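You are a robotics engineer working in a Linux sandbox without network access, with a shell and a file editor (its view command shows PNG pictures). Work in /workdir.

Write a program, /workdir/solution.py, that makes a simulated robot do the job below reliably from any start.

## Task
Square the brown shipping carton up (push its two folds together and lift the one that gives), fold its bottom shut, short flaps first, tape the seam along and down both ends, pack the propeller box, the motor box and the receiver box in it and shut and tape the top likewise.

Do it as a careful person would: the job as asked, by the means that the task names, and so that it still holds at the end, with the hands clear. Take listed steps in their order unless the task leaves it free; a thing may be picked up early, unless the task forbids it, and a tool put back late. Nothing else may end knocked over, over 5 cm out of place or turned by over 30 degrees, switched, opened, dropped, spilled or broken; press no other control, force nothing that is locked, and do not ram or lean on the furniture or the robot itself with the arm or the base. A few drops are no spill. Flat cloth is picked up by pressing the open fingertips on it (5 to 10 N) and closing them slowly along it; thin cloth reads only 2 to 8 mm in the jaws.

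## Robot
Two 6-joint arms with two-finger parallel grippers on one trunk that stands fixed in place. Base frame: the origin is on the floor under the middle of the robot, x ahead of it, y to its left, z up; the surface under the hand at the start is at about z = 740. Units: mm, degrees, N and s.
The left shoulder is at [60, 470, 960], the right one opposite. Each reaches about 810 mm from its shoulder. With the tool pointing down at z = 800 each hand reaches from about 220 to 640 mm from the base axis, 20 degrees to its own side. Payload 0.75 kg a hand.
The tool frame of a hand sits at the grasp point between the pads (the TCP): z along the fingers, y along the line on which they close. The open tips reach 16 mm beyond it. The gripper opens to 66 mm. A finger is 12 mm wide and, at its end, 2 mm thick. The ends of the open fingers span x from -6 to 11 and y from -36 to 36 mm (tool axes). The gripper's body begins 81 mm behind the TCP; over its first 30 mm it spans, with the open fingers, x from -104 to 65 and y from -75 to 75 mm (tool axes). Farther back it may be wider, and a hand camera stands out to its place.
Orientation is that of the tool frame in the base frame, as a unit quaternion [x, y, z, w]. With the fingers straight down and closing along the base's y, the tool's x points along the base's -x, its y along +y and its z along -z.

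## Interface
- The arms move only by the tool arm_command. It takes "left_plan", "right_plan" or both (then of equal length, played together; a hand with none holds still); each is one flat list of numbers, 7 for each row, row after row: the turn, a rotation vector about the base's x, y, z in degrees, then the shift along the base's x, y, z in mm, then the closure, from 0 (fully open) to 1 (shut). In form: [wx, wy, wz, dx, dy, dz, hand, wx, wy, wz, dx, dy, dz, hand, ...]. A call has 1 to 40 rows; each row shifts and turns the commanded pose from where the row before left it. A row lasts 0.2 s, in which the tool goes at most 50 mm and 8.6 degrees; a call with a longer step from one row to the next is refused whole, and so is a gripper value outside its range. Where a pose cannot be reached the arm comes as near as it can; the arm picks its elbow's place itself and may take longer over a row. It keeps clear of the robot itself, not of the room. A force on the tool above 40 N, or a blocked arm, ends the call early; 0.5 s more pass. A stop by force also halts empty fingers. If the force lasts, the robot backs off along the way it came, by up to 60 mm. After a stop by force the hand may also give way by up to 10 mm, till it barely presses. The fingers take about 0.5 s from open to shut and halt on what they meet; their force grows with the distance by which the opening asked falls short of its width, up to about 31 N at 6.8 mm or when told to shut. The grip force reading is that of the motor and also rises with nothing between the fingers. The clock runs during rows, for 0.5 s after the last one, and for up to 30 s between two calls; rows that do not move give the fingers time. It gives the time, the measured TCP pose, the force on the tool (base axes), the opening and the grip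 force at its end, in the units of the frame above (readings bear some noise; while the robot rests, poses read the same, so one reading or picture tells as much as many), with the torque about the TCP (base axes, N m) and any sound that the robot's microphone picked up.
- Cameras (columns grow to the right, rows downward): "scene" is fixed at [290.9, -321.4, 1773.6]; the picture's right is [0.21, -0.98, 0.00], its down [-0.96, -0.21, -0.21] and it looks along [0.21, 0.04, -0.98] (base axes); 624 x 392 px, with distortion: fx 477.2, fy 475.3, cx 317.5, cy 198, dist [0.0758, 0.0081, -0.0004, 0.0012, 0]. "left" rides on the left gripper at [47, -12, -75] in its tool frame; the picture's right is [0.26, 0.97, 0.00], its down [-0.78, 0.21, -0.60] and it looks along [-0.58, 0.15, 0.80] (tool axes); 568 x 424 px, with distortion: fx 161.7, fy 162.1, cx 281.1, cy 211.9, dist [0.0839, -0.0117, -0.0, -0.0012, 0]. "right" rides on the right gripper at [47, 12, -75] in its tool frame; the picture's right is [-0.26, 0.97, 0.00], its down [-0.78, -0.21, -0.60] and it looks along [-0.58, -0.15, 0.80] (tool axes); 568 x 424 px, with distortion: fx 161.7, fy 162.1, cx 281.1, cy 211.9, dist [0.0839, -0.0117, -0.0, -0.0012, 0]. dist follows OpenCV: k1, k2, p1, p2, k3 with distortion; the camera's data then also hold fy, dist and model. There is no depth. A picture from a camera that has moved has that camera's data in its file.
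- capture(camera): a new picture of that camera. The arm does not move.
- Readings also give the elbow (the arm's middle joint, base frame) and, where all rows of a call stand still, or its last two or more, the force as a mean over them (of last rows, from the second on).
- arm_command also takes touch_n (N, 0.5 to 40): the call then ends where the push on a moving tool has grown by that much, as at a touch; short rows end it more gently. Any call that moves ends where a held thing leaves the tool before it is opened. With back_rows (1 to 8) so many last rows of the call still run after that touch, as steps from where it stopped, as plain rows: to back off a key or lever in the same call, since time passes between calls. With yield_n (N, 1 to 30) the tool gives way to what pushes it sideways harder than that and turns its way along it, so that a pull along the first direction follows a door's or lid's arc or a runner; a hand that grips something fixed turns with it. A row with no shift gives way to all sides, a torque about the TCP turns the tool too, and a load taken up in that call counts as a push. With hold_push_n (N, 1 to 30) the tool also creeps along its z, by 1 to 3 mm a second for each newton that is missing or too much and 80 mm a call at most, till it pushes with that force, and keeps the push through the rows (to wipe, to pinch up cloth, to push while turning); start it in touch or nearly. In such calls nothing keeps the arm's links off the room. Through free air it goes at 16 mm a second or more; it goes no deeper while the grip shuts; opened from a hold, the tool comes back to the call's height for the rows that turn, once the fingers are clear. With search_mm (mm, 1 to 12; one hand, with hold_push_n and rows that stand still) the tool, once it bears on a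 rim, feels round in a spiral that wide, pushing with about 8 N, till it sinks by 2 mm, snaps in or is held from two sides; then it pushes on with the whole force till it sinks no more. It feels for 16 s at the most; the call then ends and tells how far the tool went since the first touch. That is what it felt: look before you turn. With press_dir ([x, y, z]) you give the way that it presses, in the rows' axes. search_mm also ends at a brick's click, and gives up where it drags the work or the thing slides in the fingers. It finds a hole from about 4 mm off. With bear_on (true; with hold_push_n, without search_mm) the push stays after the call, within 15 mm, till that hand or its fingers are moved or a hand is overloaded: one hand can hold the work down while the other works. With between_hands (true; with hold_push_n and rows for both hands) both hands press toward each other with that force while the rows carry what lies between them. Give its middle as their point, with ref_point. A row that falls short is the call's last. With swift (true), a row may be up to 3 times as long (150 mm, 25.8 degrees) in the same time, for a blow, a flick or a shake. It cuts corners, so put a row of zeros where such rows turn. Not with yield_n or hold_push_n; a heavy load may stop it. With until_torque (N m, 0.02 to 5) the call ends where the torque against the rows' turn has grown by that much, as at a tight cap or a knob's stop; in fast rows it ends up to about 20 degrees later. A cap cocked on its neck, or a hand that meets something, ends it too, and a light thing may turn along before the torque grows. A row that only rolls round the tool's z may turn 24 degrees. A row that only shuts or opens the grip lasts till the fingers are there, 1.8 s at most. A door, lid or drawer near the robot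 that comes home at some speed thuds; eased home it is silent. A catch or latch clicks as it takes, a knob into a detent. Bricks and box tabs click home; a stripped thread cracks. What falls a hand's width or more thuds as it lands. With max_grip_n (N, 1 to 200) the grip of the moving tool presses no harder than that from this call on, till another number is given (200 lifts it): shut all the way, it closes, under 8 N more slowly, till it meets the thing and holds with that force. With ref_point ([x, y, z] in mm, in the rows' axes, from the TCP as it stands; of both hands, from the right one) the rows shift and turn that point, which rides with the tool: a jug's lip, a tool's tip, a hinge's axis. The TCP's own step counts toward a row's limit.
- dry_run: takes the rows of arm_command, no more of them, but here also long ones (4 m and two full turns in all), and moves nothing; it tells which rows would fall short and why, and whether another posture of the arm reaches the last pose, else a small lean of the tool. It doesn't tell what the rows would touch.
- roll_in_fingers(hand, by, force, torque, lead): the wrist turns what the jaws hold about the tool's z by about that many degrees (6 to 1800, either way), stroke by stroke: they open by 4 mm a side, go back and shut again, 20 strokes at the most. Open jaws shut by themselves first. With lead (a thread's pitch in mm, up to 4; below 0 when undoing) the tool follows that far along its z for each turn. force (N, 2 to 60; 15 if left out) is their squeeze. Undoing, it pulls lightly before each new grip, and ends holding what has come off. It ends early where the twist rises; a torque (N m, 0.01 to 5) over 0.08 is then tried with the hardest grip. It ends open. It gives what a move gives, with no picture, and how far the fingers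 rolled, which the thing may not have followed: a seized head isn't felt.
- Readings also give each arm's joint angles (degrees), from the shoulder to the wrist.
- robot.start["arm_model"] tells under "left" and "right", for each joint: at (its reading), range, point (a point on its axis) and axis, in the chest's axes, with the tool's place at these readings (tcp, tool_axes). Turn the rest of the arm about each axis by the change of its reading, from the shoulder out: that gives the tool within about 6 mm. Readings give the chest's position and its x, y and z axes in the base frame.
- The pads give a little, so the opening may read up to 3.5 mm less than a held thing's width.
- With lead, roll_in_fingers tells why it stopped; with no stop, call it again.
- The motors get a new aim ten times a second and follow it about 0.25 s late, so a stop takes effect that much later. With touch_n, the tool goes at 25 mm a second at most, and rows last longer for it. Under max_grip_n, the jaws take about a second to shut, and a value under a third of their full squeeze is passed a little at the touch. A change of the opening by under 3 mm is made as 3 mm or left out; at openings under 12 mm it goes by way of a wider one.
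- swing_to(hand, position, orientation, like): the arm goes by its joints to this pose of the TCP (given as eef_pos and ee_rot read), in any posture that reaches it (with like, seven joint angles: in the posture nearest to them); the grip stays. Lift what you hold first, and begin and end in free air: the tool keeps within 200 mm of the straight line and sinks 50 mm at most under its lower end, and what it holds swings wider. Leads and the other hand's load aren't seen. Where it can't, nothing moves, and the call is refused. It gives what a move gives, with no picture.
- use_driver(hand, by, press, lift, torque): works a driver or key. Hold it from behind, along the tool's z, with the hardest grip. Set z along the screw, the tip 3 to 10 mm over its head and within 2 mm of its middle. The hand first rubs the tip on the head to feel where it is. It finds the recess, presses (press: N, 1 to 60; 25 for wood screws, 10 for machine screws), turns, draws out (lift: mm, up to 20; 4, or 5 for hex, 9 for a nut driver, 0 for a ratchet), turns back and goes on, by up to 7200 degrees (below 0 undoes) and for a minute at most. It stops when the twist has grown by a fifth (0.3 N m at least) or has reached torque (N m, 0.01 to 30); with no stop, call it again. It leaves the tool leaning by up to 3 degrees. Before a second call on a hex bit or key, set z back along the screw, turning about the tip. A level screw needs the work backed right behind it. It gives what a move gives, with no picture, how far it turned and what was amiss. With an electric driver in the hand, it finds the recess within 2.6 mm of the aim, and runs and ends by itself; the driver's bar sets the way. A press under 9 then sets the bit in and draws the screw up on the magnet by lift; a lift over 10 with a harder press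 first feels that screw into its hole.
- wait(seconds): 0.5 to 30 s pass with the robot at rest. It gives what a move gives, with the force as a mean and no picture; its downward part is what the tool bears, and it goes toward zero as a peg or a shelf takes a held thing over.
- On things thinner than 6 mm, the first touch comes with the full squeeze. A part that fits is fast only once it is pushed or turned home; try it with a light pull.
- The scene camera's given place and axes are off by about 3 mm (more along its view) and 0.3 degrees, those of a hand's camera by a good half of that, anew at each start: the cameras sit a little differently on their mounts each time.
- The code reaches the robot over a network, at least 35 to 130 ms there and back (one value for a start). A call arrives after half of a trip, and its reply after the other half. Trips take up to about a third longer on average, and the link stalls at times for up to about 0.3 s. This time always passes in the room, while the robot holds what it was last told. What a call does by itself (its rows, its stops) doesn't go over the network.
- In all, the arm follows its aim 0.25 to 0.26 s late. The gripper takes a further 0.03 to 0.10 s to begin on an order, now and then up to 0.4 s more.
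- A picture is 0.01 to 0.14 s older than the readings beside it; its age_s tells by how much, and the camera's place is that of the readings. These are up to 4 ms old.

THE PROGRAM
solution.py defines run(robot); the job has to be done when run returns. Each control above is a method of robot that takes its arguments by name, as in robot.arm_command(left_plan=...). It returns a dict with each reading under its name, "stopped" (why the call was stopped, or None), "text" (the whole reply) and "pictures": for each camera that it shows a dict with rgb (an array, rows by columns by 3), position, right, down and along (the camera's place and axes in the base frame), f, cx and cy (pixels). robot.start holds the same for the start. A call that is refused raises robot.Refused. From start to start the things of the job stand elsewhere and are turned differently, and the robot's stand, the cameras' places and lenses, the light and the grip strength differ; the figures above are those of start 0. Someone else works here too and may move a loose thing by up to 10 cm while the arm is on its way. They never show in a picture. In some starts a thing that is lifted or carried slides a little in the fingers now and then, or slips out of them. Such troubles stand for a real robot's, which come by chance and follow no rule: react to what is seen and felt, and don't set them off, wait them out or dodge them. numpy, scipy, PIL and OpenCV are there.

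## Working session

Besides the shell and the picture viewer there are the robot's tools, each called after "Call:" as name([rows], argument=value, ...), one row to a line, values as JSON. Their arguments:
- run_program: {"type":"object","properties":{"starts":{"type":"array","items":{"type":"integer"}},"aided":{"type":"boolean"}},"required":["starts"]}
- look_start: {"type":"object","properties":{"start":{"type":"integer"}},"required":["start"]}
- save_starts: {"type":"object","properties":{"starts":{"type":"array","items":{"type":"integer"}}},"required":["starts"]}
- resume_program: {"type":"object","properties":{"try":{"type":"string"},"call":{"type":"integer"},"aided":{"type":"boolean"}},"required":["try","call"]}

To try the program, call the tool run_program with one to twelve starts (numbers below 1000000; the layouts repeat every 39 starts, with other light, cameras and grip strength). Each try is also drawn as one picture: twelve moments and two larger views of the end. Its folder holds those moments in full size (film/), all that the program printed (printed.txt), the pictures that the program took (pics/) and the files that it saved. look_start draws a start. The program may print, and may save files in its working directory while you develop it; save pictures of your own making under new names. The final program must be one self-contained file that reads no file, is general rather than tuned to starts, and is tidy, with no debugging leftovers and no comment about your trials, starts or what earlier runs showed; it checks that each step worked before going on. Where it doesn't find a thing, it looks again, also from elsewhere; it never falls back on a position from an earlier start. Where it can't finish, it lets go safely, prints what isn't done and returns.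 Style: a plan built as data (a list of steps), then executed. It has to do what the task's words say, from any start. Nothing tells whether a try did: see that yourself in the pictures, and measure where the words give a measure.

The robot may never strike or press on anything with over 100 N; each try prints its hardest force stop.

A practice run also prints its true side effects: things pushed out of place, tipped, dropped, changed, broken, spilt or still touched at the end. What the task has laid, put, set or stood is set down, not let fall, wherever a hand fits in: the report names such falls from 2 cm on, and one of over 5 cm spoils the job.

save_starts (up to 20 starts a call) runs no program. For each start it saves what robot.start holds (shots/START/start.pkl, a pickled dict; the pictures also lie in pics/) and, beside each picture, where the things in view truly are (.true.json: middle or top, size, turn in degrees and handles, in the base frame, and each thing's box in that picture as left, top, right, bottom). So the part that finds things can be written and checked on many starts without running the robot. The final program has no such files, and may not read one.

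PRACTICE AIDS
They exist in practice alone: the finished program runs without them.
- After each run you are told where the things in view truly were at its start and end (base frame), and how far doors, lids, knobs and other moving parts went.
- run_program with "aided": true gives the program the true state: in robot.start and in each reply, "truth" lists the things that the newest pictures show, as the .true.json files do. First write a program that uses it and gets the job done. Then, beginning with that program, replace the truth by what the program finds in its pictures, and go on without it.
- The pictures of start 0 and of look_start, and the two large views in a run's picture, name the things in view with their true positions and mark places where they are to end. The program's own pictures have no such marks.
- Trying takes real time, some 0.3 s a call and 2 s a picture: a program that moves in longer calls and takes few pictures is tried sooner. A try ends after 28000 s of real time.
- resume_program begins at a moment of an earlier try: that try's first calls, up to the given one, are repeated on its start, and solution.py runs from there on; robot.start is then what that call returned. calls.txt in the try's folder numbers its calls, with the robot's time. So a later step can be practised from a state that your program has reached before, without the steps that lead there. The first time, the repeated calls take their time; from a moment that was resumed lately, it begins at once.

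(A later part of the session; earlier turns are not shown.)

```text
truly, at the start (base frame, mm): brown shipping carton middle [459.0, -87.0, 742.0], turned -75.0 degrees; propeller box middle [461.0, 173.0, 757.0], turned 167.0 degrees; brown shipping carton inside top [416.0, -98.0, 828.0], turned -75.0 degrees; motor box middle [307.0, 135.0, 760.0], turned -66.0 degrees; receiver box middle [650.0, 147.0, 755.0], turned 3.0 degrees; brown shipping carton front bottom flap middle [368.0, -111.0, 742.0], turned to 0.0 degrees (shut 90.0, open 0.0); brown shipping carton left bottom flap middle [363.0, -76.0, 749.0], turned to 0.0 degrees (shut 90.0, open 0.0); brown shipping carton left wall middle [450.0, -53.0, 749.0], turned to 2.0 degrees (shut 90.0, open 0.0); brown shipping carton back bottom flap middle [413.0, -275.0, 752.0], turned to 0.0 degrees (shut 90.0, open 0.0); brown shipping carton back wall middle [503.0, -251.0, 752.0], turned to 178.0 degrees (shut 90.0, open 0.0); brown shipping carton left top flap middle [537.0, -29.0, 749.0], turned to 0.0 degrees (shut 90.0, open 0.0); brown shipping carton front top flap middle [550.0, -62.0, 742.0], turned to 0.0 degrees (shut 90.0, open 0.0); brown shipping carton back top flap middle [594.0, -226.0, 752.0], turned to 0.0 degrees (shut 90.0, open 0.0); leaflet middle [776.0, -174.0, 873.0], turned -80.0 degrees; red tape gun middle [454.0, -521.0, 769.0], turned 1.0 degrees
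truly, at the end (base frame, mm): brown shipping carton middle [389.0, -20.0, 792.0], turned -19.0 degrees; brown shipping carton back wall middle [338.0, -186.0, 792.0], turned to 92.2 degrees (shut 90.0, open 0.0); brown shipping carton back top flap middle [352.0, -146.0, 843.0], turned to 90.1 degrees (shut 90.0, open 0.0); red tape gun middle [463.0, -515.0, 769.0], turned 6.0 degrees; brown shipping carton left top flap middle [289.0, -76.0, 837.0], turned to 92.9 degrees (shut 90.0, open 0.0); brown shipping carton right top flap middle [437.0, -131.0, 837.0], turned to 93.3 degrees (shut 90.0, open 0.0)
truly, parts that move: brown shipping carton front bottom flap turns from 90 (shut) to 0 (open) degrees: 0 at the start, -7.4 to 90.4 on the way, 90 at the end; brown shipping carton left bottom flap turns from 90 (shut) to 0 (open) degrees: 0 at the start, -1.7 to 158.2 on the way, 89.8 at the end; brown shipping carton left wall turns from 90 (shut) to 0 (open) degrees: 2 at the start, 2 to 135 on the way, 87.8 at the end; brown shipping carton back bottom flap turns from 90 (shut) to 0 (open) degrees: 0 at the start, -60.8 to 90.4 on the way, 90 at the end; brown shipping carton back wall turns from 90 (shut) to 0 (open) degrees: 178 at the start, 45 to 178 on the way, 92.2 at the end; brown shipping carton left top flap turns from 90 (shut) to 0 (open) degrees: 0 at the start, -1.1 to 158.6 on the way, 92.9 at the end; brown shipping carton front top flap turns from 90 (shut) to 0 (open) degrees: 0 at the start, -63.8 to 90.3 on the way, 90.3 at the end; brown shipping carton back top flap turns from 90 (shut) to 0 (open) degrees: 0 at the start, -62.9 to 90.4 on the way, 90.1 at the end
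Done: calibrate the arms
Done: find the things
Done: make room
Done: set the boxes aside
Done: open the flat carton
Done: square the carton up
Done: fold the bottom's short flaps
Done: shut and tape the bottom
Done: turn the carton over
Done: spread the top's long flaps
Done: pack the propeller box
Done: pack the motor box
Done: push the two boxes together
Done: pack the receiver box
Done: fold the top's short flaps
Done: shut and tape the top
Done: put the tape gun back and clear the hands

start 261: the program ran to its end; ended at 1279 s after 724 calls; force stops 0; side effects: none; picture: runs/125_start261/film.png
truly, at the start (base frame, mm): propeller box middle [384.0, 261.0, 757.0], turned -29.0 degrees; brown shipping carton inside top [418.0, -89.0, 828.0], turned -115.0 degrees; motor box middle [317.0, 114.0, 760.0], turned 51.0 degrees; receiver box middle [652.0, 129.0, 755.0], turned 80.0 degrees; brown shipping carton front bottom flap middle [373.0, -68.0, 742.0], turned to 0.0 degrees (shut 90.0, open 0.0); brown shipping carton left bottom flap middle [392.0, -38.0, 749.0], turned to 0.0 degrees (shut 90.0, open 0.0); brown shipping carton back bottom flap middle [302.0, -222.0, 752.0], turned to 0.0 degrees (shut 90.0, open 0.0); brown shipping carton left wall middle [473.0, -75.0, 749.0], turned to 2.0 degrees (shut 90.0, open 0.0); brown shipping carton back wall middle [387.0, -262.0, 752.0], turned to 178.0 degrees (shut 90.0, open 0.0); brown shipping carton front top flap middle [544.0, -147.0, 742.0], turned to 0.0 degrees (shut 90.0, open 0.0); brown shipping carton left top flap middle [555.0, -113.0, 749.0], turned to 0.0 degrees (shut 90.0, open 0.0); brown shipping carton back top flap middle [473.0, -301.0, 752.0],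 turned to 0.0 degrees (shut 90.0, open 0.0)
truly, at the end (base frame, mm): brown shipping carton middle [383.0, -10.0, 792.0], turned -17.0 degrees; brown shipping carton back wall middle [338.0, -178.0, 792.0], turned to 92.3 degrees (shut 90.0, open 0.0); brown shipping carton back top flap middle [350.0, -136.0, 843.0], turned to 90.1 degrees (shut 90.0, open 0.0); brown shipping carton left top flap middle [285.0, -69.0, 835.0], turned to 95.8 degrees (shut 90.0, open 0.0); brown shipping carton right top flap middle [435.0, -119.0, 837.0], turned to 93.0 degrees (shut 90.0, open 0.0)
truly, parts that move: brown shipping carton front bottom flap turns from 90 (shut) to 0 (open) degrees: 0 at the start, -6.5 to 90.4 on the way, 90 at the end; brown shipping carton left bottom flap turns from 90 (shut) to 0 (open) degrees: 0 at the start, 0 to 158.9 on the way, 89.8 at the end; brown shipping carton back bottom flap turns from 90 (shut) to 0 (open) degrees: 0 at the start, -61 to 90.3 on the way, 90 at the end; brown shipping carton left wall turns from 90 (shut) to 0 (open) degrees: 2 at the start, 2 to 135 on the way, 87.7 at the end; brown shipping carton back wall turns from 90 (shut) to 0 (open) degrees: 178 at the start, 45 to 178 on the way, 92.3 at the end; brown shipping carton front top flap turns from 90 (shut) to 0 (open) degrees: 0 at the start, -61.9 to 90.4 on the way, 90.4 at the end; brown shipping carton left top flap turns from 90 (shut) to 0 (open) degrees: 0 at the start, -1.3 to 163.6 on the way, 95.8 at the end; brown shipping carton back top flap turns from 90 (shut) to 0 (open) degrees: 0 at the start, -59.5 to 90.4 on the way, 90.1 at the end
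Done: calibrate the arms
Done: find the things
Done: make room
set the boxes aside: the left hand finds no grip on the receiver box
set the boxes aside: the left hand finds no grip on the receiver box
set the boxes aside: the left hand finds no grip on the receiver box
Done: set the boxes aside
Done: open the flat carton
Done: square the carton up
Done: fold the bottom's short flaps
shut and tape the bottom: stopped in row 9 (right hand): the held thing left the tool; the commanded pose is now the measured one
Done: shut and tape the bottom
Done: turn the carton over
Done: spread the top's long flaps
Done: pack the propeller box
Done: pack the motor box
Done: push the two boxes together
Done: pack the receiver box
Done: fold the top's short flaps
Done: shut and tape the top
Done: put the tape gun back and clear the hands

start 262: the program ran to its end; ended at 1191 s after 700 calls; force stops 0; side effects: none; picture: runs/125_start262/film.png
truly, at the start (base frame, mm): brown shipping carton middle [292.0, -133.0, 742.0], turned -76.0 degrees; propeller box middle [397.0, 110.0, 757.0], turned -96.0 degrees; brown shipping carton inside top [249.0, -144.0, 828.0], turned -76.0 degrees; motor box middle [302.0, 191.0, 760.0], turned 69.0 degrees; receiver box middle [511.0, 20.0, 755.0], turned 180.0 degrees; brown shipping carton back wall middle [333.0, -298.0, 752.0], turned to 178.0 degrees (shut 90.0, open 0.0); brown shipping carton back top flap middle [424.0, -276.0, 752.0], turned to 0.0 degrees (shut 90.0, open 0.0); brown shipping carton back bottom flap middle [242.0, -321.0, 752.0], turned to 0.0 degrees (shut 90.0, open 0.0); brown shipping carton front top flap middle [383.0, -111.0, 742.0], turned to 0.0 degrees (shut 90.0, open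 0.0); brown shipping carton left wall middle [284.0, -99.0, 749.0], turned to 2.0 degrees (shut 90.0, open 0.0); brown shipping carton left top flap middle [371.0, -78.0, 749.0], turned to 0.0 degrees (shut 90.0, open 0.0); brown shipping carton front bottom flap middle [201.0, -156.0, 742.0], turned to 0.0 degrees (shut 90.0, open 0.0); brown shipping carton left bottom flap middle [197.0, -121.0, 749.0], turned to 0.0 degrees (shut 90.0, open 0.0); red tape gun middle [407.0, -582.0, 769.0], turned 13.0 degrees; leaflet middle [725.0, -257.0, 873.0], turned -97.0 degrees
truly, at the end (base frame, mm): brown shipping carton middle [393.0, -28.0, 792.0], turned -19.0 degrees; red tape gun middle [413.0, -579.0, 769.0], turned 15.0 degrees; brown shipping carton back wall middle [341.0, -194.0, 792.0], turned to 92.2 degrees (shut 90.0, open 0.0); brown shipping carton back top flap middle [356.0, -153.0, 843.0], turned to 90.1 degrees (shut 90.0, open 0.0); brown shipping carton left top flap middle [293.0, -84.0, 837.0], turned to 92.9 degrees (shut 90.0, open 0.0); brown shipping carton right top flap middle [441.0, -139.0, 837.0], turned to 93.0 degrees (shut 90.0, open 0.0); brown shipping carton front top flap middle [379.0, -69.0, 843.0], turned to 90.3 degrees (shut 90.0, open 0.0)
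truly, parts that move: brown shipping carton back wall turns from 90 (shut) to 0 (open) degrees: 178 at the start, 45 to 178 on the way, 92.2 at the end; brown shipping carton back top flap turns from 90 (shut) to 0 (open) degrees: 0 at the start, -63.3 to 90.4 on the way, 90.1 at the end; brown shipping carton back bottom flap turns from 90 (shut) to 0 (open) degrees: 0 at the start, -62.5 to 90.3 on the way, 90 at the end; brown shipping carton front top flap turns from 90 (shut) to 0 (open) degrees: 0 at the start, -64.4 to 90.4 on the way, 90.3 at the end; brown shipping carton left wall turns from 90 (shut) to 0 (open) degrees: 2 at the start, 2 to 135 on the way, 87.8 at the end; brown shipping carton left top flap turns from 90 (shut) to 0 (open) degrees: 0 at the start, -1.3 to 158.6 on the way, 92.9 at the end; brown shipping carton front bottom flap turns from 90 (shut) to 0 (open) degrees: 0 at the start, -7.4 to 90.3 on the way, 90 at the end; brown shipping carton left bottom flap turns from 90 (shut) to 0 (open) degrees: 0 at the start, -1.2 to 156.7 on the way, 89.8 at the end
Done: calibrate the arms
Done: find the things
Done: make room
Done: set the boxes aside
Done: open the flat carton
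Done: square the carton up
fold the bottom's short flaps: the carton shears
Done: fold the bottom's short flaps
shut and tape the bottom: stopped in row 10 (right hand): the held thing left the tool; the commanded pose is now the measured one
shut and tape the bottom: it did not work
shut and tape the bottom: stopped in row 21 (right hand): the held thing left the tool; the commanded pose is now the measured one
Done: shut and tape the bottom
Done: turn the carton over
Done: spread the top's long flaps
Done: pack the propeller box
Done: pack the motor box
Done: push the two boxes together
Done: pack the receiver box
Done: fold the top's short flaps
Done: shut and tape the top
Done: put the tape gun back and clear the hands

start 263: the program ran to its end; ended at 652 s after 369 calls; force stops 0; side effects: spares props was dropped, not set down; propeller box was let fall 19 cm into its place; picture: runs/125_start263/film.png
truly, at the start (base frame, mm): brown shipping carton middle [435.0, -155.0, 742.0], turned -90.0 degrees; propeller box middle [376.0, 180.0, 757.0], turned 4.0 degrees; brown shipping carton inside top [390.0, -155.0, 828.0], turned -90.0 degrees; motor box middle [456.0, 53.0, 760.0], turned 74.0 degrees; receiver box middle [642.0, 71.0, 755.0], turned -21.0 degrees; brown shipping carton back wall middle [435.0, -325.0, 752.0], turned to 178.0 degrees (shut 90.0, open 0.0); brown shipping carton back bottom flap middle [341.0, -325.0, 752.0], turned to 0.0 degrees (shut 90.0, open 0.0); brown shipping carton back top flap middle [529.0, -325.0, 752.0], turned to 0.0 degrees (shut 90.0, open 0.0); brown shipping carton left wall middle [435.0, -120.0, 749.0], turned to 2.0 degrees (shut 90.0, open 0.0); brown shipping carton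 front bottom flap middle [341.0, -155.0, 742.0], turned to 0.0 degrees (shut 90.0, open 0.0); brown shipping carton front top flap middle [529.0, -155.0, 742.0], turned to 0.0 degrees (shut 90.0, open 0.0); brown shipping carton left bottom flap middle [345.0, -120.0, 749.0], turned to 0.0 degrees (shut 90.0, open 0.0); brown shipping carton left top flap middle [525.0, -120.0, 749.0], turned to 0.0 degrees (shut 90.0, open 0.0); red tape gun middle [454.0, -596.0, 769.0], turned 10.0 degrees; leaflet middle [814.0, -240.0, 873.0], turned -90.0 degrees
truly, at the end (base frame, mm): brown shipping carton middle [370.0, 82.0, 792.0], turned -1.0 degrees; propeller box middle [372.0, 205.0, 762.0], turned 53.0 degrees; brown shipping carton inside top [370.0, -5.0, 748.0], turned -1.0 degrees; motor box middle [447.0, 296.0, 760.0], turned 179.0 degrees; receiver box middle [614.0, 287.0, 755.0], turned -1.0 degrees; brown shipping carton back top flap middle [375.0, -113.0, 880.0], turned to -29.9 degrees (shut 90.0, open 0.0); red tape gun middle [465.0, -588.0, 769.0], turned 11.0 degrees; brown shipping carton front top flap middle [371.0, 104.0, 880.0], turned to -31.0 degrees (shut 90.0, open 0.0)
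truly, parts that move: brown shipping carton back wall turns from 90 (shut) to 0 (open) degrees: 178 at the start, 45 to 178 on the way, 92.2 at the end; brown shipping carton back bottom flap turns from 90 (shut) to 0 (open) degrees: 0 at the start, -61.5 to 90.4 on the way, 90 at the end; brown shipping carton back top flap turns from 90 (shut) to 0 (open) degrees: 0 at the start, -62 to 4.9 on the way, -29.9 at the end; brown shipping carton left wall turns from 90 (shut) to 0 (open) degrees: 2 at the start, 2 to 135 on the way, 87.8 at the end; brown shipping carton front bottom flap turns from 90 (shut) to 0 (open) degrees: 0 at the start, -6.7 to 90.4 on the way, 90.3 at the end; brown shipping carton front top flap turns from 90 (shut) to 0 (open) degrees: 0 at the start, -63.7 to 2.1 on the way, -31 at the end; brown shipping carton left bottom flap turns from 90 (shut) to 0 (open) degrees: 0 at the start, -3.1 to 158.5 on the way, 90 at the end; brown shipping carton left top flap turns from 90 (shut) to 0 (open) degrees: 0 at the start, -1.7 to 0 on the way, -1.1 at the end
Done: calibrate the arms
Done: find the things
Done: make room
Done: set the boxes aside
Done: open the flat carton
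Done: square the carton up
Done: fold the bottom's short flaps
Done: shut and tape the bottom
Done: turn the carton over
Done: spread the top's long flaps
pack the propeller box: stopped in row 10 (left hand): the held thing left the tool; the commanded pose is now the measured one
pack the propeller box: the fingers missed the propeller box
pack the propeller box: the fingers missed the propeller box
pack the propeller box: the fingers missed the propeller box
pack the propeller box: the fingers missed the propeller box
Not done: pack the propeller box; pack the motor box; push the two boxes together; pack the receiver box; fold the top's short flaps; shut and tape the top; put the tape gun back and clear the hands

start 264: the program ran to its end; ended at 937 s after 539 calls; force stops 0; side effects: none; picture: runs/125_start264/film.png
truly, at the start (base frame, mm): propeller box middle [404.0, 62.0, 757.0], turned -57.0 degrees; brown shipping carton inside top [397.0, -212.0, 828.0], turned -124.0 degrees; motor box middle [296.0, 15.0, 760.0], turned -94.0 degrees; receiver box middle [587.0, 74.0, 755.0], turned 39.0 degrees; brown shipping carton front bottom flap middle [356.0, -185.0, 742.0], turned to 0.0 degrees (shut 90.0, open 0.0); brown shipping carton left bottom flap middle [378.0, -158.0, 749.0], turned to 0.0 degrees (shut 90.0, open 0.0); brown shipping carton back bottom flap middle [262.0, -326.0, 752.0], turned to 0.0 degrees (shut 90.0, open 0.0); brown shipping carton left wall middle [453.0, -208.0, 749.0], turned to 2.0 degrees (shut 90.0, open 0.0); brown shipping carton back wall middle [340.0, -378.0, 752.0], turned to 178.0 degrees (shut 90.0, open 0.0); brown shipping carton left top flap middle [528.0, -257.0, 749.0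], turned to 0.0 degrees (shut 90.0, open 0.0); brown shipping carton front top flap middle [512.0, -289.0, 742.0], turned to 0.0 degrees (shut 90.0, open 0.0); brown shipping carton back top flap middle [418.0, -430.0, 752.0], turned to 0.0 degrees (shut 90.0, open 0.0)
truly, at the end (base frame, mm): brown shipping carton middle [392.0, -27.0, 792.0], turned -19.0 degrees; brown shipping carton back wall middle [341.0, -194.0, 792.0], turned to 92.2 degrees (shut 90.0, open 0.0); brown shipping carton back top flap middle [355.0, -153.0, 843.0], turned to 90.1 degrees (shut 90.0, open 0.0); brown shipping carton left top flap middle [292.0, -84.0, 836.0], turned to 93.7 degrees (shut 90.0, open 0.0); brown shipping carton right top flap middle [440.0, -137.0, 837.0], turned to 93.1 degrees (shut 90.0, open 0.0); red tape gun middle [461.0, -667.0, 769.0], turned 13.0 degrees
truly, parts that move: brown shipping carton front bottom flap turns from 90 (shut) to 0 (open) degrees: 0 at the start, -7 to 90.4 on the way, 90 at the end; brown shipping carton left bottom flap turns from 90 (shut) to 0 (open) degrees: 0 at the start, -1.4 to 158.1 on the way, 89.8 at the end; brown shipping carton back bottom flap turns from 90 (shut) to 0 (open) degrees: 0 at the start, -60.5 to 90.4 on the way, 90 at the end; brown shipping carton left wall turns from 90 (shut) to 0 (open) degrees: 2 at the start, 2 to 135 on the way, 87.8 at the end; brown shipping carton back wall turns from 90 (shut) to 0 (open) degrees: 178 at the start, 45 to 178 on the way, 92.2 at the end; brown shipping carton left top flap turns from 90 (shut) to 0 (open) degrees: 0 at the start, -1.3 to 159.7 on the way, 93.7 at the end; brown shipping carton front top flap turns from 90 (shut) to 0 (open) degrees: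 0 at the start, -62.9 to 90.4 on the way, 90.4 at the end; brown shipping carton back top flap turns from 90 (shut) to 0 (open) degrees: 0 at the start, -63.3 to 90.4 on the way, 90.1 at the end
Done: calibrate the arms
Done: find the things
Done: make room
Done: set the boxes aside
Done: open the flat carton
Done: square the carton up
Done: fold the bottom's short flaps
Done: shut and tape the bottom
Done: turn the carton over
Done: spread the top's long flaps
Done: pack the propeller box
Done: pack the motor box
Done: push the two boxes together
Done: pack the receiver box
Done: fold the top's short flaps
Done: shut and tape the top
Done: put the tape gun back and clear the hands

start 265: the program ran to its end; ended at 870 s after 514 calls; force stops 0; side effects: none; picture: runs/125_start265/film.png
truly, at the start (base frame, mm): brown shipping carton middle [416.0, -46.0, 742.0], turned -87.0 degrees; propeller box middle [431.0, 207.0, 757.0], turned -108.0 degrees; brown shipping carton inside top [371.0, -48.0, 828.0], turned -87.0 degrees; motor box middle [327.0, 258.0, 760.0], turned 94.0 degrees; receiver box middle [642.0, 177.0, 755.0], turned 137.0 degrees; brown shipping carton front bottom flap middle [322.0, -50.0, 742.0], turned to 0.0 degrees (shut 90.0, open 0.0); brown shipping carton back bottom flap middle [330.0, -220.0, 752.0], turned to 0.0 degrees (shut 90.0, open 0.0); brown shipping carton left bottom flap middle [324.0, -15.0, 749.0], turned to 0.0 degrees (shut 90.0, open 0.0); brown shipping carton back wall middle [424.0, -215.0, 752.0], turned to 178.0 degrees (shut 90.0, open 0.0); brown shipping carton left wall middle [414.0, -11.0, 749.0], turned to 2.0 degrees (shut 90.0, open 0.0); brown shipping carton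 front top flap middle [510.0, -41.0, 742.0], turned to 0.0 degrees (shut 90.0, open 0.0); brown shipping carton back top flap middle [518.0, -211.0, 752.0], turned to 0.0 degrees (shut 90.0, open 0.0); brown shipping carton left top flap middle [504.0, -6.0, 749.0], turned to 0.0 degrees (shut 90.0, open 0.0); red tape gun middle [443.0, -466.0, 769.0], turned 22.0 degrees
truly, at the end (base frame, mm): brown shipping carton middle [390.0, -19.0, 792.0], turned -20.0 degrees; red tape gun middle [446.0, -463.0, 769.0], turned 24.0 degrees; brown shipping carton back wall middle [337.0, -185.0, 792.0], turned to 92.3 degrees (shut 90.0, open 0.0); brown shipping carton back top flap middle [352.0, -144.0, 843.0], turned to 90.1 degrees (shut 90.0, open 0.0); brown shipping carton right top flap middle [437.0, -130.0, 837.0], turned to 93.0 degrees (shut 90.0, open 0.0); brown shipping carton left top flap middle [290.0, -74.0, 836.0], turned to 94.6 degrees (shut 90.0, open 0.0)
truly, parts that move: brown shipping carton front bottom flap turns from 90 (shut) to 0 (open) degrees: 0 at the start, -7.6 to 90.4 on the way, 90 at the end; brown shipping carton back bottom flap turns from 90 (shut) to 0 (open) degrees: 0 at the start, -63.8 to 90.5 on the way, 90 at the end; brown shipping carton left bottom flap turns from 90 (shut) to 0 (open) degrees: 0 at the start, -1.6 to 155.2 on the way, 89.8 at the end; brown shipping carton back wall turns from 90 (shut) to 0 (open) degrees: 178 at the start, 45 to 178 on the way, 92.3 at the end; brown shipping carton left wall turns from 90 (shut) to 0 (open) degrees: 2 at the start, 2 to 135 on the way, 87.7 at the end; brown shipping carton front top flap turns from 90 (shut) to 0 (open) degrees: 0 at the start, -64 to 90.4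 on the way, 90.4 at the end; brown shipping carton back top flap turns from 90 (shut) to 0 (open) degrees: 0 at the start, -64.1 to 90.4 on the way, 90.1 at the end; brown shipping carton left top flap turns from 90 (shut) to 0 (open) degrees: 0 at the start, -1.3 to 161.3 on the way, 94.6 at the end
Done: calibrate the arms
Done: find the things
Done: make room
Done: set the boxes aside
Done: open the flat carton
Done: square the carton up
Done: fold the bottom's short flaps
Done: shut and tape the bottom
Done: turn the carton over
Done: spread the top's long flaps
Done: pack the propeller box
Done: pack the motor box
Done: push the two boxes together
Done: pack the receiver box
Done: fold the top's short flaps
Done: shut and tape the top
Done: put the tape gun back and clear the hands

start 266: the program ran to its end; ended at 129 s after 108 calls; force stops 0; side effects: none; picture: runs/125_start266/film.png
truly, at the start (base frame, mm): propeller box middle [370.0, -14.0, 757.0], turned 135.0 degrees; brown shipping carton inside top [485.0, -209.0, 828.0], turned -93.0 degrees; motor box middle [412.0, 165.0, 760.0], turned -30.0 degrees; receiver box middle [543.0, 161.0, 755.0], turned -66.0 degrees; brown shipping carton front bottom flap middle [436.0, -207.0, 742.0], turned to 0.0 degrees (shut 90.0, open 0.0); brown shipping carton back bottom flap middle [426.0, -376.0, 752.0], turned to 0.0 degrees (shut 90.0, open 0.0); brown shipping carton left bottom flap middle [442.0, -172.0, 749.0], turned to 0.0 degrees (shut 90.0, open 0.0); brown shipping carton back wall middle [520.0, -381.0, 752.0], turned to 178.0 degrees (shut 90.0, open 0.0); brown shipping carton left wall middle [531.0, -177.0, 749.0], turned to 2.0 degrees (shut 90.0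, open 0.0); brown shipping carton left top flap middle [621.0, -182.0, 749.0], turned to 0.0 degrees (shut 90.0, open 0.0); brown shipping carton front top flap middle [623.0, -217.0, 742.0], turned to 0.0 degrees (shut 90.0, open 0.0); brown shipping carton back top flap middle [614.0, -387.0, 752.0], turned to 0.0 degrees (shut 90.0, open 0.0)
truly, at the end (base frame, mm): propeller box middle [370.0, -14.0, 757.0], turned 135.0 degrees; brown shipping carton inside top [485.0, -209.0, 828.0], turned -93.0 degrees; motor box middle [412.0, 165.0, 760.0], turned -30.0 degrees; receiver box middle [543.0, 161.0, 755.0], turned -66.0 degrees; brown shipping carton back bottom flap middle [426.0, -376.0, 752.0], turned to 0.0 degrees (shut 90.0, open 0.0); brown shipping carton back wall middle [520.0, -381.0, 752.0], turned to 178.0 degrees (shut 90.0, open 0.0); brown shipping carton front bottom flap middle [436.0, -207.0, 742.0], turned to 0.0 degrees (shut 90.0, open 0.0); red tape gun middle [509.0, -604.0, 769.0], turned 6.0 degrees
truly, parts that move: brown shipping carton front bottom flap turns from 90 (shut) to 0 (open) degrees: 0 at the start, 0 to 0 on the way, 0 at the end; brown shipping carton back bottom flap turns from 90 (shut) to 0 (open) degrees: 0 at the start, 0 to 0 on the way, 0 at the end; brown shipping carton left bottom flap turns from 90 (shut) to 0 (open) degrees: 0 at the start, 0 to 0 on the way, 0 at the end; brown shipping carton back wall turns from 90 (shut) to 0 (open) degrees: 178 at the start, 178 to 178 on the way, 178 at the end; brown shipping carton left wall turns from 90 (shut) to 0 (open) degrees: 2 at the start, 2 to 2 on the way, 2 at the end; brown shipping carton left top flap turns from 90 (shut) to 0 (open) degrees: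 0 at the start, 0 to 0 on the way, 0 at the end; brown shipping carton front top flap turns from 90 (shut) to 0 (open) degrees: 0 at the start, 0 to 0 on the way, 0 at the end; brown shipping carton back top flap turns from 90 (shut) to 0 (open) degrees: 0 at the start, 0 to 0 on the way, 0 at the end
Done: calibrate the arms
find the things: the propeller box is not in sight
find the things: the propeller box is not in sight
find the things: the propeller box is not in sight
find the things: the propeller box is not in sight
find the things: the propeller box is not in sight
Not done: find the things; make room; set the boxes aside; open the flat carton; square the carton up; fold the bottom's short flaps; shut and tape the bottom; turn the carton over; spread the top's long flaps; pack the propeller box; pack the motor box; push the two boxes together; pack the receiver box; fold the top's short flaps; shut and tape the top; put the tape gun back and clear the hands

start 267: the program ran to its end; ended at 871 s after 512 calls; force stops 0; side effects: none; picture: runs/125_start267/film.png
truly, at the start (base frame, mm): brown shipping carton middle [388.0, -110.0, 742.0], turned -74.0 degrees; propeller box middle [333.0, 144.0, 757.0], turned -135.0 degrees; brown shipping carton inside top [345.0, -123.0, 828.0], turned -74.0 degrees; motor box middle [518.0, 236.0, 760.0], turned 153.0 degrees; receiver box middle [558.0, 74.0, 755.0], turned 175.0 degrees; brown shipping carton left bottom flap middle [292.0, -102.0, 749.0], turned to 0.0 degrees (shut 90.0, open 0.0); brown shipping carton front bottom flap middle [298.0, -137.0, 742.0], turned to 0.0 degrees (shut 90.0, open 0.0); brown shipping carton left wall middle [378.0, -77.0, 749.0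], turned to 2.0 degrees (shut 90.0, open 0.0); brown shipping carton back bottom flap middle [345.0, -300.0, 752.0], turned to 0.0 degrees (shut 90.0, open 0.0); brown shipping carton left top flap middle [464.0, -51.0, 749.0], turned to 0.0 degrees (shut 90.0, open 0.0); brown shipping carton back wall middle [435.0, -273.0, 752.0], turned to 178.0 degrees (shut 90.0, open 0.0); brown shipping carton front top flap middle [478.0, -84.0, 742.0], turned to 0.0 degrees (shut 90.0, open 0.0); brown shipping carton back top flap middle [525.0, -247.0, 752.0], turned to 0.0 degrees (shut 90.0, open 0.0)
truly, at the end (base frame, mm): brown shipping carton middle [394.0, -26.0, 792.0], turned -20.0 degrees; brown shipping carton back wall middle [341.0, -192.0, 792.0], turned to 92.3 degrees (shut 90.0, open 0.0); brown shipping carton back top flap middle [356.0, -151.0, 843.0], turned to 90.1 degrees (shut 90.0, open 0.0); red tape gun middle [484.0, -491.0, 769.0], turned 26.0 degrees; brown shipping carton right top flap middle [441.0, -137.0, 837.0], turned to 93.0 degrees (shut 90.0, open 0.0); brown shipping carton left top flap middle [294.0, -81.0, 836.0], turned to 94.1 degrees (shut 90.0, open 0.0)
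truly, parts that move: brown shipping carton left bottom flap turns from 90 (shut) to 0 (open) degrees: 0 at the start, -0.9 to 158.8 on the way, 89.8 at the end; brown shipping carton front bottom flap turns from 90 (shut) to 0 (open) degrees: 0 at the start, -6.8 to 90.4 on the way, 90 at the end; brown shipping carton left wall turns from 90 (shut) to 0 (open) degrees: 2 at the start, 2 to 135 on the way, 87.7 at the end; brown shipping carton back bottom flap turns from 90 (shut) to 0 (open) degrees: 0 at the start, -62.8 to 90.3 on the way, 90 at the end; brown shipping carton left top flap turns from 90 (shut) to 0 (open) degrees: 0 at the start, -1.3 to 160.5 on the way, 94.1 at the end; brown shipping carton back wall turns from 90 (shut) to 0 (open) degrees: 178 at the start, 45 to 178 on the way, 92.3 at the end; brown shipping carton front top flap turns from 90 (shut) to 0 (open) degrees: 0 at the start, -63.7 to 90.4 on the way, 90.4 at the end; brown shipping carton back top flap turns from 90 (shut) to 0 (open) degrees: 0 at the start, -63.5 to 90.4 on the way, 90.1 at the end
Done: calibrate the arms
Done: find the things
Done: make room
Done: set the boxes aside
Done: open the flat carton
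Done: square the carton up
Done: fold the bottom's short flaps
Done: shut and tape the bottom
Done: turn the carton over
Done: spread the top's long flaps
Done: pack the propeller box
Done: pack the motor box
Done: push the two boxes together
Done: pack the receiver box
Done: fold the top's short flaps
Done: shut and tape the top
Done: put the tape gun back and clear the hands

start 268: the program ran to its end; ended at 876 s after 509 calls; force stops 0; side effects: none; picture: runs/125_start268/film.png
truly, at the start (base frame, mm): propeller box middle [536.0, 84.0, 757.0], turned -4.0 degrees; brown shipping carton inside top [406.0, -129.0, 828.0], turned -100.0 degrees; motor box middle [310.0, 94.0, 760.0], turned -62.0 degrees; receiver box middle [563.0, 183.0, 755.0], turned -37.0 degrees; brown shipping carton left bottom flap middle [367.0, -87.0, 749.0], turned to 0.0 degrees (shut 90.0, open 0.0); brown shipping carton front bottom flap middle [358.0, -121.0, 742.0], turned to 0.0 degrees (shut 90.0, open 0.0); brown shipping carton back bottom flap middle [329.0, -288.0, 752.0], turned to 0.0 degrees (shut 90.0, open 0.0); brown shipping carton left wall middle [456.0, -102.0, 749.0], turned to 2.0 degrees (shut 90.0, open 0.0); brown shipping carton back wall middle [421.0, -304.0, 752.0], turned to 178.0 degrees (shut 90.0, open 0.0); brown shipping carton left top flap middle [545.0, -117.0, 749.0], turned to 0.0 degrees (shut 90.0, open 0.0); brown shipping carton front top flap middle [543.0, -153.0, 742.0], turned to 0.0 degrees (shut 90.0, open 0.0)
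truly, at the end (base frame, mm): brown shipping carton middle [389.0, -24.0, 792.0], turned -21.0 degrees; brown shipping carton back wall middle [333.0, -188.0, 792.0], turned to 92.3 degrees (shut 90.0, open 0.0); brown shipping carton back top flap middle [348.0, -148.0, 843.0], turned to 90.1 degrees (shut 90.0, open 0.0); brown shipping carton right top flap middle [434.0, -136.0, 837.0], turned to 93.0 degrees (shut 90.0, open 0.0); brown shipping carton left top flap middle [288.0, -77.0, 836.0], turned to 94.0 degrees (shut 90.0, open 0.0)
truly, parts that move: brown shipping carton left bottom flap turns from 90 (shut) to 0 (open) degrees: 0 at the start, -1.4 to 158.5 on the way, 89.8 at the end; brown shipping carton front bottom flap turns from 90 (shut) to 0 (open) degrees: 0 at the start, -8.3 to 90.3 on the way, 90 at the end; brown shipping carton back bottom flap turns from 90 (shut) to 0 (open) degrees: 0 at the start, -63.8 to 90.4 on the way, 90 at the end; brown shipping carton left wall turns from 90 (shut) to 0 (open) degrees: 2 at the start, 2 to 135 on the way, 87.7 at the end; brown shipping carton back wall turns from 90 (shut) to 0 (open) degrees: 178 at the start, 45 to 178 on the way, 92.3 at the end; brown shipping carton left top flap turns from 90 (shut) to 0 (open) degrees: 0 at the start, -1.1 to 160.3 on the way, 94 at the end; brown shipping carton front top flap turns from 90 (shut) to 0 (open) degrees: 0 at the start, -62.9 to 90.4 on the way, 90.4 at the end; brown shipping carton back top flap turns from 90 (shut) to 0 (open) degrees: 0 at the start, -62.9 to 90.5 on the way, 90.1 at the end
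Done: calibrate the arms
Done: find the things
Done: make room
Done: set the boxes aside
Done: open the flat carton
Done: square the carton up
Done: fold the bottom's short flaps
Done: shut and tape the bottom
Done: turn the carton over
Done: spread the top's long flaps
Done: pack the propeller box
Done: pack the motor box
Done: push the two boxes together
Done: pack the receiver box
Done: fold the top's short flaps
Done: shut and tape the top
Done: put the tape gun back and clear the hands
```

View /workdir/runs/125_start266/film.png

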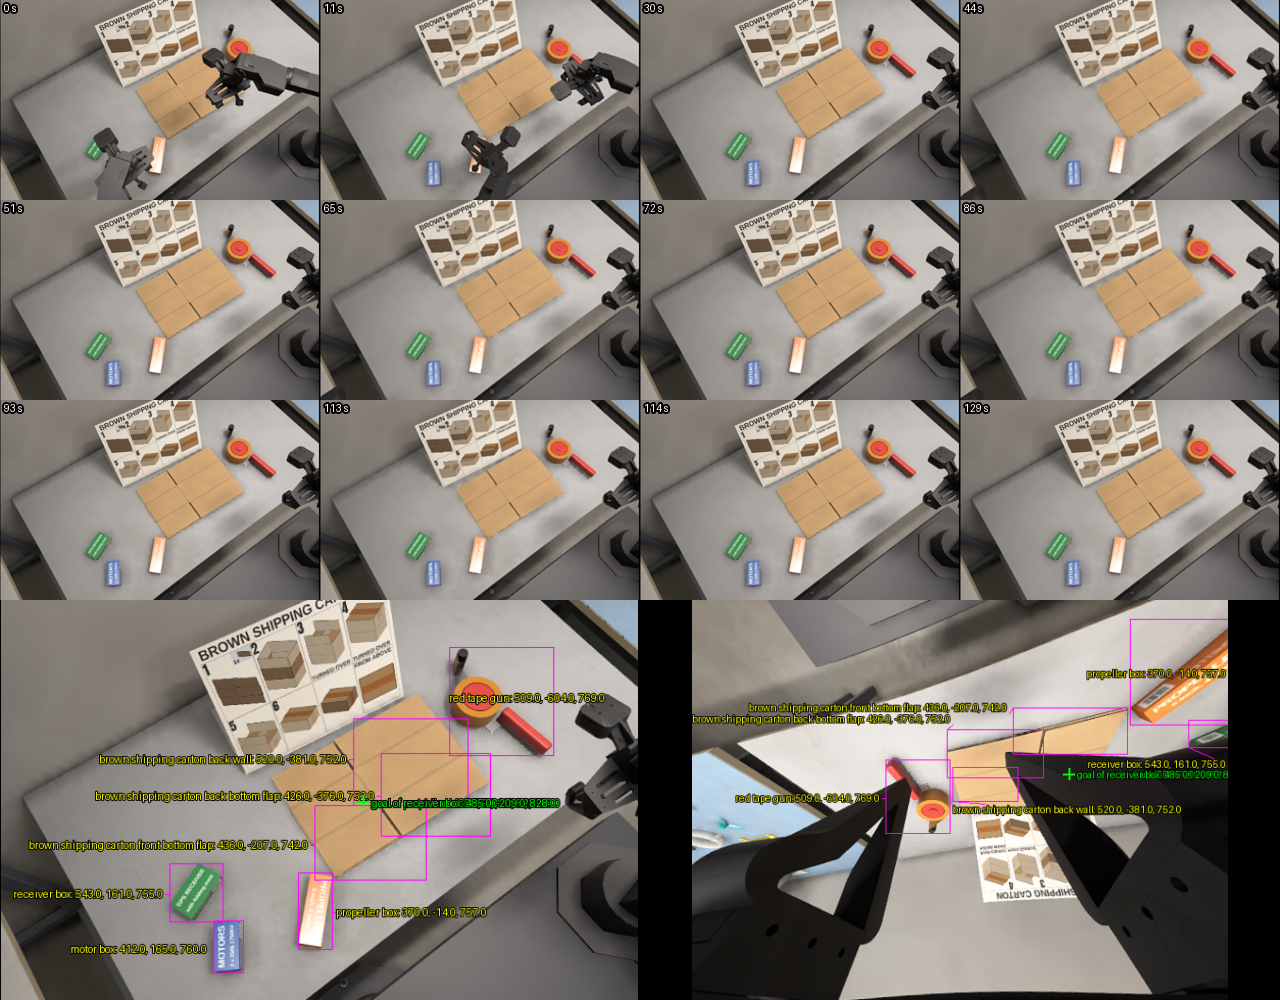

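View /workdir/runs/125_start263/film.png

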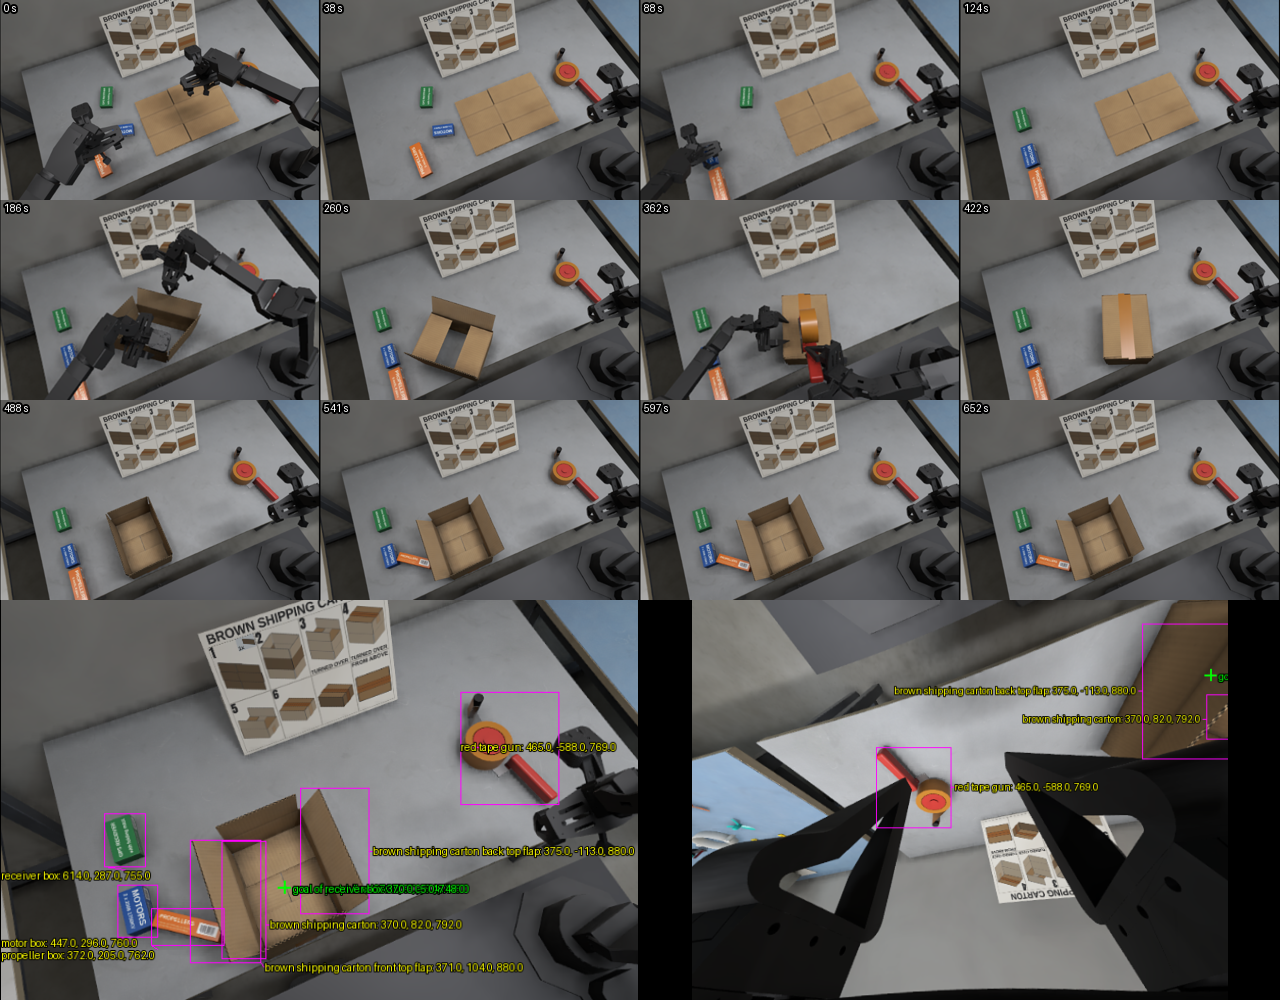

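```bash
cd /workdir; ls runs/125_start266/pics | tr '\n' ' ' | cut -c1-1500; echo; ls runs/125_start263/pics | grep png | tail -24 | tr '\n' ' '; grep -n "^def \|^class \|^[A-Z_]* = " dev/eye.py
```

```text
000_left.json 000_left.png 000_right.json 000_right.png 000_scene.json 000_scene.png 002_scene.json 002_scene.png 003_scene.json 003_scene.png 005_left.json 005_left.png 006_right.json 006_right.png 009_left.json 009_left.png 010_right.json 010_right.png 012_left.json 012_left.png 013_right.json 013_right.png 016_left.json 016_left.png 017_right.json 017_right.png 019_left.json 019_left.png 020_right.json 020_right.png 023_left.json 023_left.png 024_right.json 024_right.png 026_scene.json 026_scene.png 027_scene.json 027_scene.png 028_scene.json 028_scene.png 030_left.json 030_left.png 032_left.json 032_left.png 035_left.json 035_left.png 037_left.json 037_left.png 043_left.json 043_left.png 044_right.json 044_right.png 047_scene.json 047_scene.png 048_scene.json 048_scene.png 049_scene.json 049_scene.png 051_left.json 051_left.png 053_left.json 053_left.png 056_left.json 056_left.png 058_left.json 058_left.png 064_left.json 064_left.png 065_right.json 065_right.png 068_scene.json 068_scene.png 069_scene.json 069_scene.png 070_scene.json 070_scene.png 072_left.json 072_left.png 074_left.json 074_left.png 077_left.json 077_left.png 079_left.json 079_left.png 085_left.json 085_left.png 086_right.json 086_right.png 089_scene.json 089_scene.png 090_scene.json 090_scene.png 091_scene.json 091_scene.png 093_left.json 093_left.png 095_left.json 095_left.png 098_left.json 098_left.png 100_left.json 100_left.png 106_left.json 106_left.png 107_right.json 107_right.png 110_scene.json 11

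317_scene.png 320_left.png 329_scene.png 330_scene.png 332_left.png 334_left.png 336_scene.png 338_left.png 340_left.png 349_scene.png 350_scene.png 352_left.png 354_left.png 358_left.png 367_scene.png 368_scene.png 370_left.png 372_left.png 376_left.png 385_scene.png 386_scene.png 388_left.png 390_left.png 394_left.png 9:class View:
59:CELL = 4
60:MAP = np.dstack(np.meshgrid(np.arange(80, 840, CELL), np.arange(-860, 560, CELL), indexing="ij")).astype(float)
63:def rectangle(place, length, width):
68:def best_rectangle(score, length, width, yaws):
83:def warmth(rgb):
87:def brown(rgb):
92:def dark(rgb):
98:def entry(solids, origin, rays):
109:def rim(solids, spacing):
121:def block(*spans):
127:FURNITURE = A([block((-500, 172), (-900, 900), (0, 835)), block((-500, 1500), (-1500, 1500), (0, TABLE))])
130:def placed(solids, p, R):
134:def skin(solids, spacing=16):
139:def distance(points, solids):
145:def seek(view, error, points, along, outward, colour, window, darkest=0.3):
168:def outline(view, error, solids, samples, colour, window, hiding=None):
195:def match(shape, guess, spread, views, colour=brown, windows=(14, 10, 6, 4, 3, 2), spacing=9, hiding=None):
229:def carton_axes(yaw, rise=0):
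235:def carton(origin, axes, angle, bottom=(0, 0, 0, 0), top=(0, 0, 0, 0)):
253:def blank(values):
258:def standing(values, shut_below=False):
268:def silhouette(view, solids):
276:def card_map(view):
282:def shear_seen(views, place, bend):
294:def match_carton(view, guess, spread, shut_below, hiding):
299:def find_carton(view, guess, spread, shut_below, hiding):
313:def taped(view, start, along, across, length):
324:FINGER_EDGES = A([
330:def gaps(view, error, points, seen, normal):
334:def mount_error(hand, shots):
351:def joint_errors(scene, shots, flat):
381:class Eyes:
409:def table_grey(plan, middle, radius):
415:def find_blank(view):
426:def table_edges(view):
440:def find_leaflet(view):
450:def leaflet(foot):
457:BOXES = {"propeller box": Kind((140, 45, 35), (10, -1, -9), 0.34), "motor box": Kind((90, 48, 40), (-3, -1, 4), 0.08),
461:def tint(rgb, hue):
468:def parcel(size):
473:def lying(size, place):
477:def paint(kind, grey):
482:def find_box(kind, view, last, hiding):
514:def inside_shares(view, kind, place, spot):
533:def orange(rgb):
538:def red(rgb):
543:def gun_edges(eye):
560:def match_gun(view, pose, values, spread, windows):
583:def find_gun(view):
604:def best_pattern(pattern):
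614:def find_overturned_gun(view):
628:def find_gun_on_edge(view):
640:def plate_side(views, place):
```

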